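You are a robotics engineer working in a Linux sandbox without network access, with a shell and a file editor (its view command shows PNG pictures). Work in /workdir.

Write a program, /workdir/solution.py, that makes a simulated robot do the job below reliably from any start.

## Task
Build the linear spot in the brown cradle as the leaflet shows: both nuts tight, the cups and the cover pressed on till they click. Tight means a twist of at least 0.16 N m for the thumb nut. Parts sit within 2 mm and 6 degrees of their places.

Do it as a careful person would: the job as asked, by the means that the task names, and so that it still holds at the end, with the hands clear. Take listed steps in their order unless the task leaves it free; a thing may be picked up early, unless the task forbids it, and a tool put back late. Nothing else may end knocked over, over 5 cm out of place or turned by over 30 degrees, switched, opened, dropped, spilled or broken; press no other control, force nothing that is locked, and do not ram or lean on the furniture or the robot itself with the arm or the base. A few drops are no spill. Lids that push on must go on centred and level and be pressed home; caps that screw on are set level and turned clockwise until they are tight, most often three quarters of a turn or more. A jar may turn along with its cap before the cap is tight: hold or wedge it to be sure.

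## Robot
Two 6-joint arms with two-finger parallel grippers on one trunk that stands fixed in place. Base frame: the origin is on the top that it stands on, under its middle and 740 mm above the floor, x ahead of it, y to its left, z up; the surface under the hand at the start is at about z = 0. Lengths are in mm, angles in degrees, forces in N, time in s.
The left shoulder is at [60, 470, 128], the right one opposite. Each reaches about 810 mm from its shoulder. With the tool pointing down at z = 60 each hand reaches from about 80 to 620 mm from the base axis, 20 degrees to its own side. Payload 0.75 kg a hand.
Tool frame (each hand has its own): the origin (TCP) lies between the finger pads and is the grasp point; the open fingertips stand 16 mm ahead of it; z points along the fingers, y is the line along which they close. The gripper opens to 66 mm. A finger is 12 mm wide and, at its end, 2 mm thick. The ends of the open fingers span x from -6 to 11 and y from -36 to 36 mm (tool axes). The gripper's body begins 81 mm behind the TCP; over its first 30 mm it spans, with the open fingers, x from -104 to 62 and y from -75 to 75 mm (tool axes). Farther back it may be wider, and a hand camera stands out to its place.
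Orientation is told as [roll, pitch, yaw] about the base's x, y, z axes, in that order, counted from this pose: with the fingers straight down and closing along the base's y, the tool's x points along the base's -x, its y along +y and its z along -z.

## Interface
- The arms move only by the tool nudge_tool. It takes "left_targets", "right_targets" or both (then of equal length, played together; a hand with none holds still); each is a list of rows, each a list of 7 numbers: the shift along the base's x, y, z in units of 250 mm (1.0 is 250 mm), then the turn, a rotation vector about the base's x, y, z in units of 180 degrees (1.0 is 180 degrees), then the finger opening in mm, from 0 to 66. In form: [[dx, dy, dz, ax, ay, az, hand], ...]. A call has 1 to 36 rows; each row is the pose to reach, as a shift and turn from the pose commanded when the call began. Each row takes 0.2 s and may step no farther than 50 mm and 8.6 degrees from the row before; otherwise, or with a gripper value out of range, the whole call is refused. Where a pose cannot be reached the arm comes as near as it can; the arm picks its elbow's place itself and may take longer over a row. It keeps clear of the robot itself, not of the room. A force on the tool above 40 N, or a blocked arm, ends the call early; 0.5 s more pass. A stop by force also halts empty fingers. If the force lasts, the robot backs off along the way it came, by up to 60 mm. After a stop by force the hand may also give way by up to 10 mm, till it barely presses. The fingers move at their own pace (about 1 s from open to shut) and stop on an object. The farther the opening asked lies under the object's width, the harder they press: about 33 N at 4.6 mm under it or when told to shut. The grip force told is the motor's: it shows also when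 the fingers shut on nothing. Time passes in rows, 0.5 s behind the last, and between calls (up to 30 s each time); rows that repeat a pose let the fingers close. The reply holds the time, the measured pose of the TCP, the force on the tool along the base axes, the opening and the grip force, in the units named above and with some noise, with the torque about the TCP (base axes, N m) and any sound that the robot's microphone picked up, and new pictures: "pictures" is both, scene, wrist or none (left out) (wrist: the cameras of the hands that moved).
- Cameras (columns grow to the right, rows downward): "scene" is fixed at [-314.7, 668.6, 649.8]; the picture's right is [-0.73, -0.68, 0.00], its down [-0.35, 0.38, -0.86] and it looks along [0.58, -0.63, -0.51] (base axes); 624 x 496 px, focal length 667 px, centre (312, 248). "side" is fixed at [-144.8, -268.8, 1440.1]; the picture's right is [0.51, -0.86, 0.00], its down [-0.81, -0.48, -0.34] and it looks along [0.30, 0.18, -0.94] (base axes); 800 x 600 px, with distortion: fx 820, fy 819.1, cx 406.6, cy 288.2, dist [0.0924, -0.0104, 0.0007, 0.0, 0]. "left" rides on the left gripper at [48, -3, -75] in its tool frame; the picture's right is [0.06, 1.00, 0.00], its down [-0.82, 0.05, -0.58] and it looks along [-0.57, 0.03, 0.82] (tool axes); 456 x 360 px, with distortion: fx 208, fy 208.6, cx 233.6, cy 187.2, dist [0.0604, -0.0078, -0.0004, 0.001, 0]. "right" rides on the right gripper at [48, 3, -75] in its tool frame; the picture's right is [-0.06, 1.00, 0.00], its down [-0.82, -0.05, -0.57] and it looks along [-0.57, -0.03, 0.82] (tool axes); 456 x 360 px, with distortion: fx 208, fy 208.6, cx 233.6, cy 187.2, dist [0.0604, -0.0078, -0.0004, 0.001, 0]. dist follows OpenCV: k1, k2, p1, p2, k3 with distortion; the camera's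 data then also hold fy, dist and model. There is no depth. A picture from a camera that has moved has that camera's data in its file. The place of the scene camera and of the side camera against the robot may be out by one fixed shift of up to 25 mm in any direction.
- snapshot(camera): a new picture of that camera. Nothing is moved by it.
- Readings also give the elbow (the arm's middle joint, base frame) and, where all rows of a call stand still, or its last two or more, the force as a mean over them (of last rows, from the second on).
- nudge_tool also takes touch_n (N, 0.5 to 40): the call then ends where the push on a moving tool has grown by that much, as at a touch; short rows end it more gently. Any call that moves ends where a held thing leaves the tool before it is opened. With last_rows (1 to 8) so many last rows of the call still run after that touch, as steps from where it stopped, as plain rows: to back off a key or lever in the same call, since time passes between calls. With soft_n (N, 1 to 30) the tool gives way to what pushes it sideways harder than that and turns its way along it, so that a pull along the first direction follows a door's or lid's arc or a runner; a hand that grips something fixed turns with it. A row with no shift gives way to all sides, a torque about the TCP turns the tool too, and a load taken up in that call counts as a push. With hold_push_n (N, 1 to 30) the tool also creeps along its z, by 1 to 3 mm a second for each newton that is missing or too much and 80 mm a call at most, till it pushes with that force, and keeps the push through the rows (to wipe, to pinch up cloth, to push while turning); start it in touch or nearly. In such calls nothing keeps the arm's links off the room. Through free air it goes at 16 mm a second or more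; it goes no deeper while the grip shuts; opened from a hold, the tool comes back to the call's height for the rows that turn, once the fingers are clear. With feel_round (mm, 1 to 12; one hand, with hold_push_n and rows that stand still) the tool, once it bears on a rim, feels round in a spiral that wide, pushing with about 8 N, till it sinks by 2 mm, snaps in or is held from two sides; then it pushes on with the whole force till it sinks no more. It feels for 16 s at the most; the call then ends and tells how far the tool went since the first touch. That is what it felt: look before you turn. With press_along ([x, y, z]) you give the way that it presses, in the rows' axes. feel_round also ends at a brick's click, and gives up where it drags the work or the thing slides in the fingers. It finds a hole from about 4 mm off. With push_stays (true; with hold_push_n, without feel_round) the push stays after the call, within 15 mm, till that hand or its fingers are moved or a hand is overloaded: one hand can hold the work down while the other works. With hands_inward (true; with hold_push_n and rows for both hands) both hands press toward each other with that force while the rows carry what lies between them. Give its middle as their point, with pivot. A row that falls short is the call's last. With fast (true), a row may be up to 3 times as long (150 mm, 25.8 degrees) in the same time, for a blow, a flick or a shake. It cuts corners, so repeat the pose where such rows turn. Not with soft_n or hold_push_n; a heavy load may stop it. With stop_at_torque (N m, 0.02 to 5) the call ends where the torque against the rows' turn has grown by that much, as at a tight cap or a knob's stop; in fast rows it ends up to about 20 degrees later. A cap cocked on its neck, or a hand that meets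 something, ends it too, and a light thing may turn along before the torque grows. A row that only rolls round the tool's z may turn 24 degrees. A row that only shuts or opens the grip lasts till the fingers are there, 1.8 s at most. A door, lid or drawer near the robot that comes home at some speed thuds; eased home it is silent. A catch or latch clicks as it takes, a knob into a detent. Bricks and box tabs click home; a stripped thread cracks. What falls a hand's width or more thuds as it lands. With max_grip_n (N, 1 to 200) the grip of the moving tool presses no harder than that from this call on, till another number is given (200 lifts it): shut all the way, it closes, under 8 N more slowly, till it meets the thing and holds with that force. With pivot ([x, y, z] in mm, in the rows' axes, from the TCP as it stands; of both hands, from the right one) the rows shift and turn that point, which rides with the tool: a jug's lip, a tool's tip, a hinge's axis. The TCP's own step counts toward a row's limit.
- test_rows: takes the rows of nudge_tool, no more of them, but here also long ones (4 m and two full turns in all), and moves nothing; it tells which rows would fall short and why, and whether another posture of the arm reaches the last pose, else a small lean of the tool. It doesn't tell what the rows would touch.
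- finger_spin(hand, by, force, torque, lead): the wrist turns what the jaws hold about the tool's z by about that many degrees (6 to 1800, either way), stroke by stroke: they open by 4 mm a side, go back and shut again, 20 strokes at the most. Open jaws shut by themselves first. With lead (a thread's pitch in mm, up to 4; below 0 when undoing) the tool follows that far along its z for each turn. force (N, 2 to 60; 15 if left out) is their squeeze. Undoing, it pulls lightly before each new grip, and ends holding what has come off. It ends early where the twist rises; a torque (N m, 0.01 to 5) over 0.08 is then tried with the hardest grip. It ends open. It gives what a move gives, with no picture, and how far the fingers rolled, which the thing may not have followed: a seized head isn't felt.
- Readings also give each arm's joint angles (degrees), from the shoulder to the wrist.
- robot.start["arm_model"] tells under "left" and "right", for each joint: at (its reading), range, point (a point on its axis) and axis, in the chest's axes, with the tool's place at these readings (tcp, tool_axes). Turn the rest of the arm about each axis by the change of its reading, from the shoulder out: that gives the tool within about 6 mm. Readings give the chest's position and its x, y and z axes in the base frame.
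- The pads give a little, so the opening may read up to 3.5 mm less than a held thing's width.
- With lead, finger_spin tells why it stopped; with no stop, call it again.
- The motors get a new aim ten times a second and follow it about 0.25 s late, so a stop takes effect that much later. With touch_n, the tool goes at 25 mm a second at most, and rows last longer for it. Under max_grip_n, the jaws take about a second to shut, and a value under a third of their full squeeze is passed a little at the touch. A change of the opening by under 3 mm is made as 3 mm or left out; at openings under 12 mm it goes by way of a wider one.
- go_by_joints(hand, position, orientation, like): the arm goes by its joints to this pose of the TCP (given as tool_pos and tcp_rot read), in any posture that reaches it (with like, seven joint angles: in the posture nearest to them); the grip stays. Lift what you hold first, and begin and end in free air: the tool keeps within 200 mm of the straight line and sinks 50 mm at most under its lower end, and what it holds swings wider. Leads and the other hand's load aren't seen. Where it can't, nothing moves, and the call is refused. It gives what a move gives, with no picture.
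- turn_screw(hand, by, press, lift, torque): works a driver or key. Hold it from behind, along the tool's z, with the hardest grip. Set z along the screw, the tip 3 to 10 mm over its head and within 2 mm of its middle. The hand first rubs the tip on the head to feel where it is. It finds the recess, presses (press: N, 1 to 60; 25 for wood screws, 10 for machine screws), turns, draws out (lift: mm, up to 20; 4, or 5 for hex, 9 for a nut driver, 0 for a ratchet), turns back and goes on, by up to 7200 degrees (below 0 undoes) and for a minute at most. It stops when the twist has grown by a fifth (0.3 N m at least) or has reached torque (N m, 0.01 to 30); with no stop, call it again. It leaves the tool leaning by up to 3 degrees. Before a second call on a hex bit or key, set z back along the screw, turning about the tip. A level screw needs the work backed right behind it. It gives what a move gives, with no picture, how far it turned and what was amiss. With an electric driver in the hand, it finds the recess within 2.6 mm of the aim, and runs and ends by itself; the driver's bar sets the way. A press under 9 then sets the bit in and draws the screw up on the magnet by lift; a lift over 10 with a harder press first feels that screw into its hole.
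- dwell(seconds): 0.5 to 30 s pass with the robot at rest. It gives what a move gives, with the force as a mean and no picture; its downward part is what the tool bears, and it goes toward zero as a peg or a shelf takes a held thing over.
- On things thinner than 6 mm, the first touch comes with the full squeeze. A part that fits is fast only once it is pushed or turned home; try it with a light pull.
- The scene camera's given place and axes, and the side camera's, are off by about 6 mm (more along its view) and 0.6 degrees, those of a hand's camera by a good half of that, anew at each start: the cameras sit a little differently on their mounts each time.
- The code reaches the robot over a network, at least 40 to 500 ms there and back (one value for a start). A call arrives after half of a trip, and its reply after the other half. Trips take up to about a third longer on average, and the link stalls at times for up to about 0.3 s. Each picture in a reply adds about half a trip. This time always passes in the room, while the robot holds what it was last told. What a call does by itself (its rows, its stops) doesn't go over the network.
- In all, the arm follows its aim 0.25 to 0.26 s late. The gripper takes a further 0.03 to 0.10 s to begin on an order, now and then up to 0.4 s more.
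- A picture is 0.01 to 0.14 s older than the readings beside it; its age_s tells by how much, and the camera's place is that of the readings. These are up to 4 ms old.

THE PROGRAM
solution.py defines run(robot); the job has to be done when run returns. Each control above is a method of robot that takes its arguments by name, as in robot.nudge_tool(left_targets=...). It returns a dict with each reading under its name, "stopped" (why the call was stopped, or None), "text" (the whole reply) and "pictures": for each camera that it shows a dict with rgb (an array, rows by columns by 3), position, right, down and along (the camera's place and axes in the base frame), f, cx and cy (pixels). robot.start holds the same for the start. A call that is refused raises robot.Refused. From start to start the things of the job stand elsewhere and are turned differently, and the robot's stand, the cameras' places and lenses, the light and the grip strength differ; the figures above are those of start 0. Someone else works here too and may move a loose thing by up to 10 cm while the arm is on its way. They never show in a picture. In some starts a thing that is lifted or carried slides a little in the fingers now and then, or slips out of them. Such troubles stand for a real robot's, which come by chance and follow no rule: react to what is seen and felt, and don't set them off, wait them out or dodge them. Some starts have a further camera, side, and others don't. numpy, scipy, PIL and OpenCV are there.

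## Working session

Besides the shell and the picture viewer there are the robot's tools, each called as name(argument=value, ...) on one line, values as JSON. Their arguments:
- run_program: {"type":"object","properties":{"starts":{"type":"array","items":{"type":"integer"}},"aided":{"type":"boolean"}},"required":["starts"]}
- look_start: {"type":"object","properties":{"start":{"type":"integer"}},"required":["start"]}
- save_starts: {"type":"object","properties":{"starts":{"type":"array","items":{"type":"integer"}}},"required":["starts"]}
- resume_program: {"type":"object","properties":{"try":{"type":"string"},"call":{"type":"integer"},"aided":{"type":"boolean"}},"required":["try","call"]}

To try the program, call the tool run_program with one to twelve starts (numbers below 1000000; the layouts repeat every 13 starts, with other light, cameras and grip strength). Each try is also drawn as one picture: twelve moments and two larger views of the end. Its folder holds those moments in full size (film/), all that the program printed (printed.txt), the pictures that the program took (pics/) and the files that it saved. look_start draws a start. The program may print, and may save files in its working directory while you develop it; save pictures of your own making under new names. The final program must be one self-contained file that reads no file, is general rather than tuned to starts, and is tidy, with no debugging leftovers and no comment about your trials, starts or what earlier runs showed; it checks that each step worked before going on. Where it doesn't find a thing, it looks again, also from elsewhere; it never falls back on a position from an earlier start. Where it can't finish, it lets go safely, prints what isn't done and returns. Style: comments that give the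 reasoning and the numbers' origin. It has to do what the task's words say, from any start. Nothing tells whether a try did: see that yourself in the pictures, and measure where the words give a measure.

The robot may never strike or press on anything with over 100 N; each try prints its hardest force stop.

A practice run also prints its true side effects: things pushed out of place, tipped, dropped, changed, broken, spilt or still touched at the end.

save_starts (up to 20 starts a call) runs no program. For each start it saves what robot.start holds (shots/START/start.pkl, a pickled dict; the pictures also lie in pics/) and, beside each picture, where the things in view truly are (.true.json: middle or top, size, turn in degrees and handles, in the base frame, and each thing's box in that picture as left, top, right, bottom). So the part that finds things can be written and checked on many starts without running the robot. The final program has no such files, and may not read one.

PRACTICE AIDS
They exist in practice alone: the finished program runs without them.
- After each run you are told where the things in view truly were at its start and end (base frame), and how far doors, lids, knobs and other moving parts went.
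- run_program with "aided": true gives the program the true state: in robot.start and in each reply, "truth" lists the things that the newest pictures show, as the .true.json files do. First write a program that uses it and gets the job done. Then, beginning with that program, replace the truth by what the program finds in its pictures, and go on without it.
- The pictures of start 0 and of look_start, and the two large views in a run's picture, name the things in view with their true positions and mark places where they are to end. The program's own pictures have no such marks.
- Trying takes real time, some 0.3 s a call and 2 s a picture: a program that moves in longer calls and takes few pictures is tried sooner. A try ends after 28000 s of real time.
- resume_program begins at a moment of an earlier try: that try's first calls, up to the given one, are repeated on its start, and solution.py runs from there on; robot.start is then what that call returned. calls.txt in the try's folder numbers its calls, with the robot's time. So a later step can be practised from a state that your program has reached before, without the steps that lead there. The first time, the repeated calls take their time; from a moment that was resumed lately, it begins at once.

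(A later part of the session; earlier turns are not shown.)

View /workdir/dev/v/ends068.png

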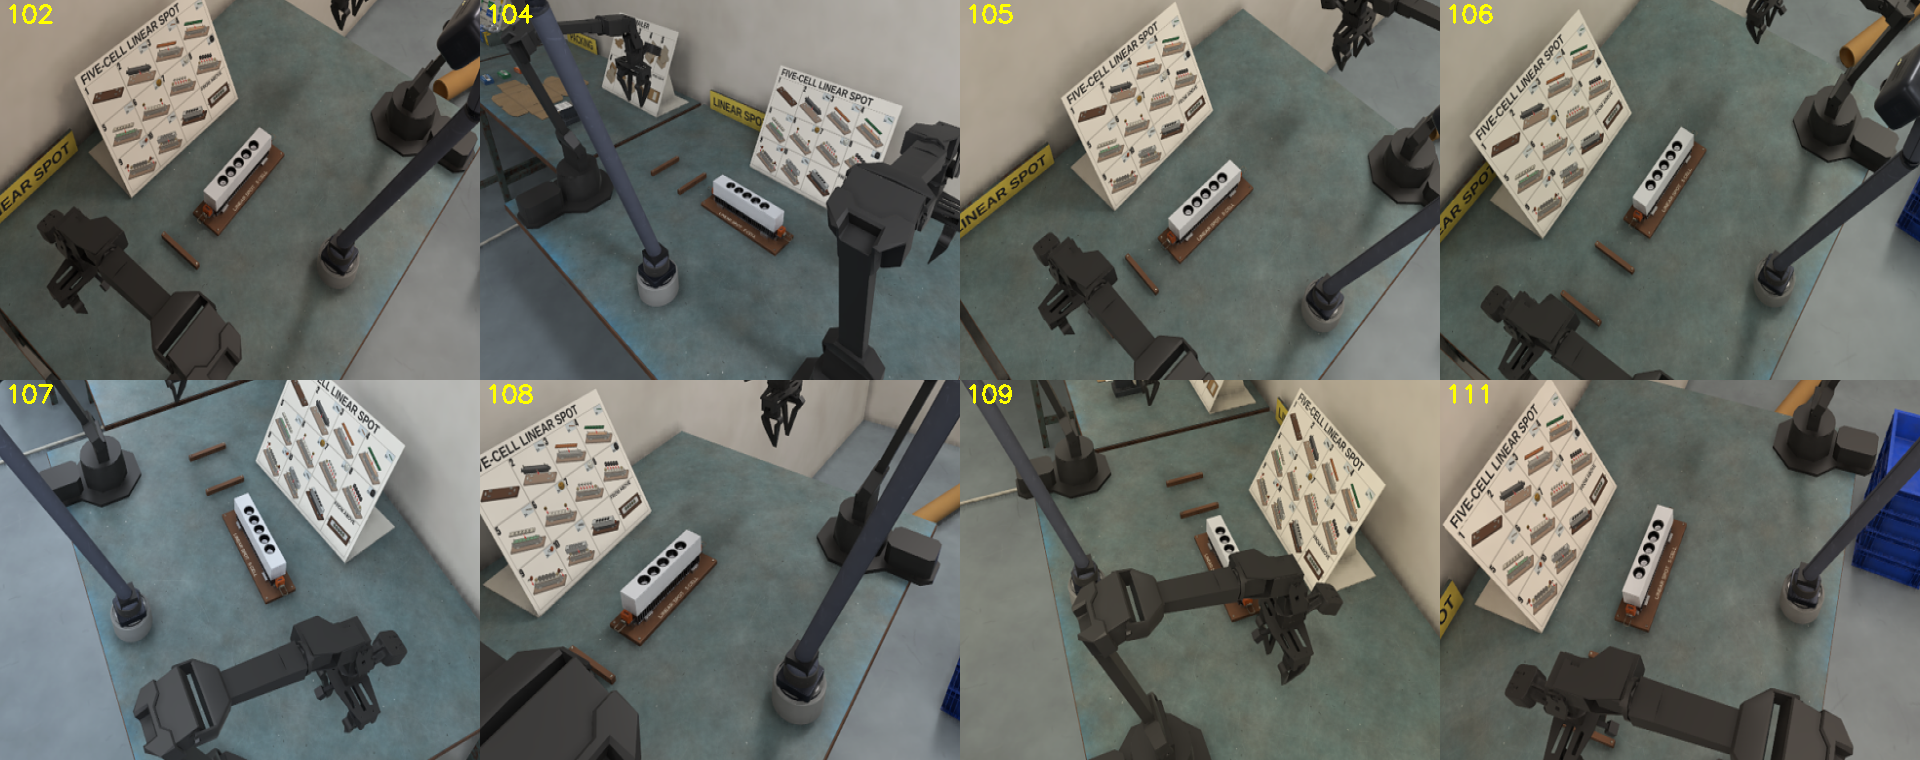

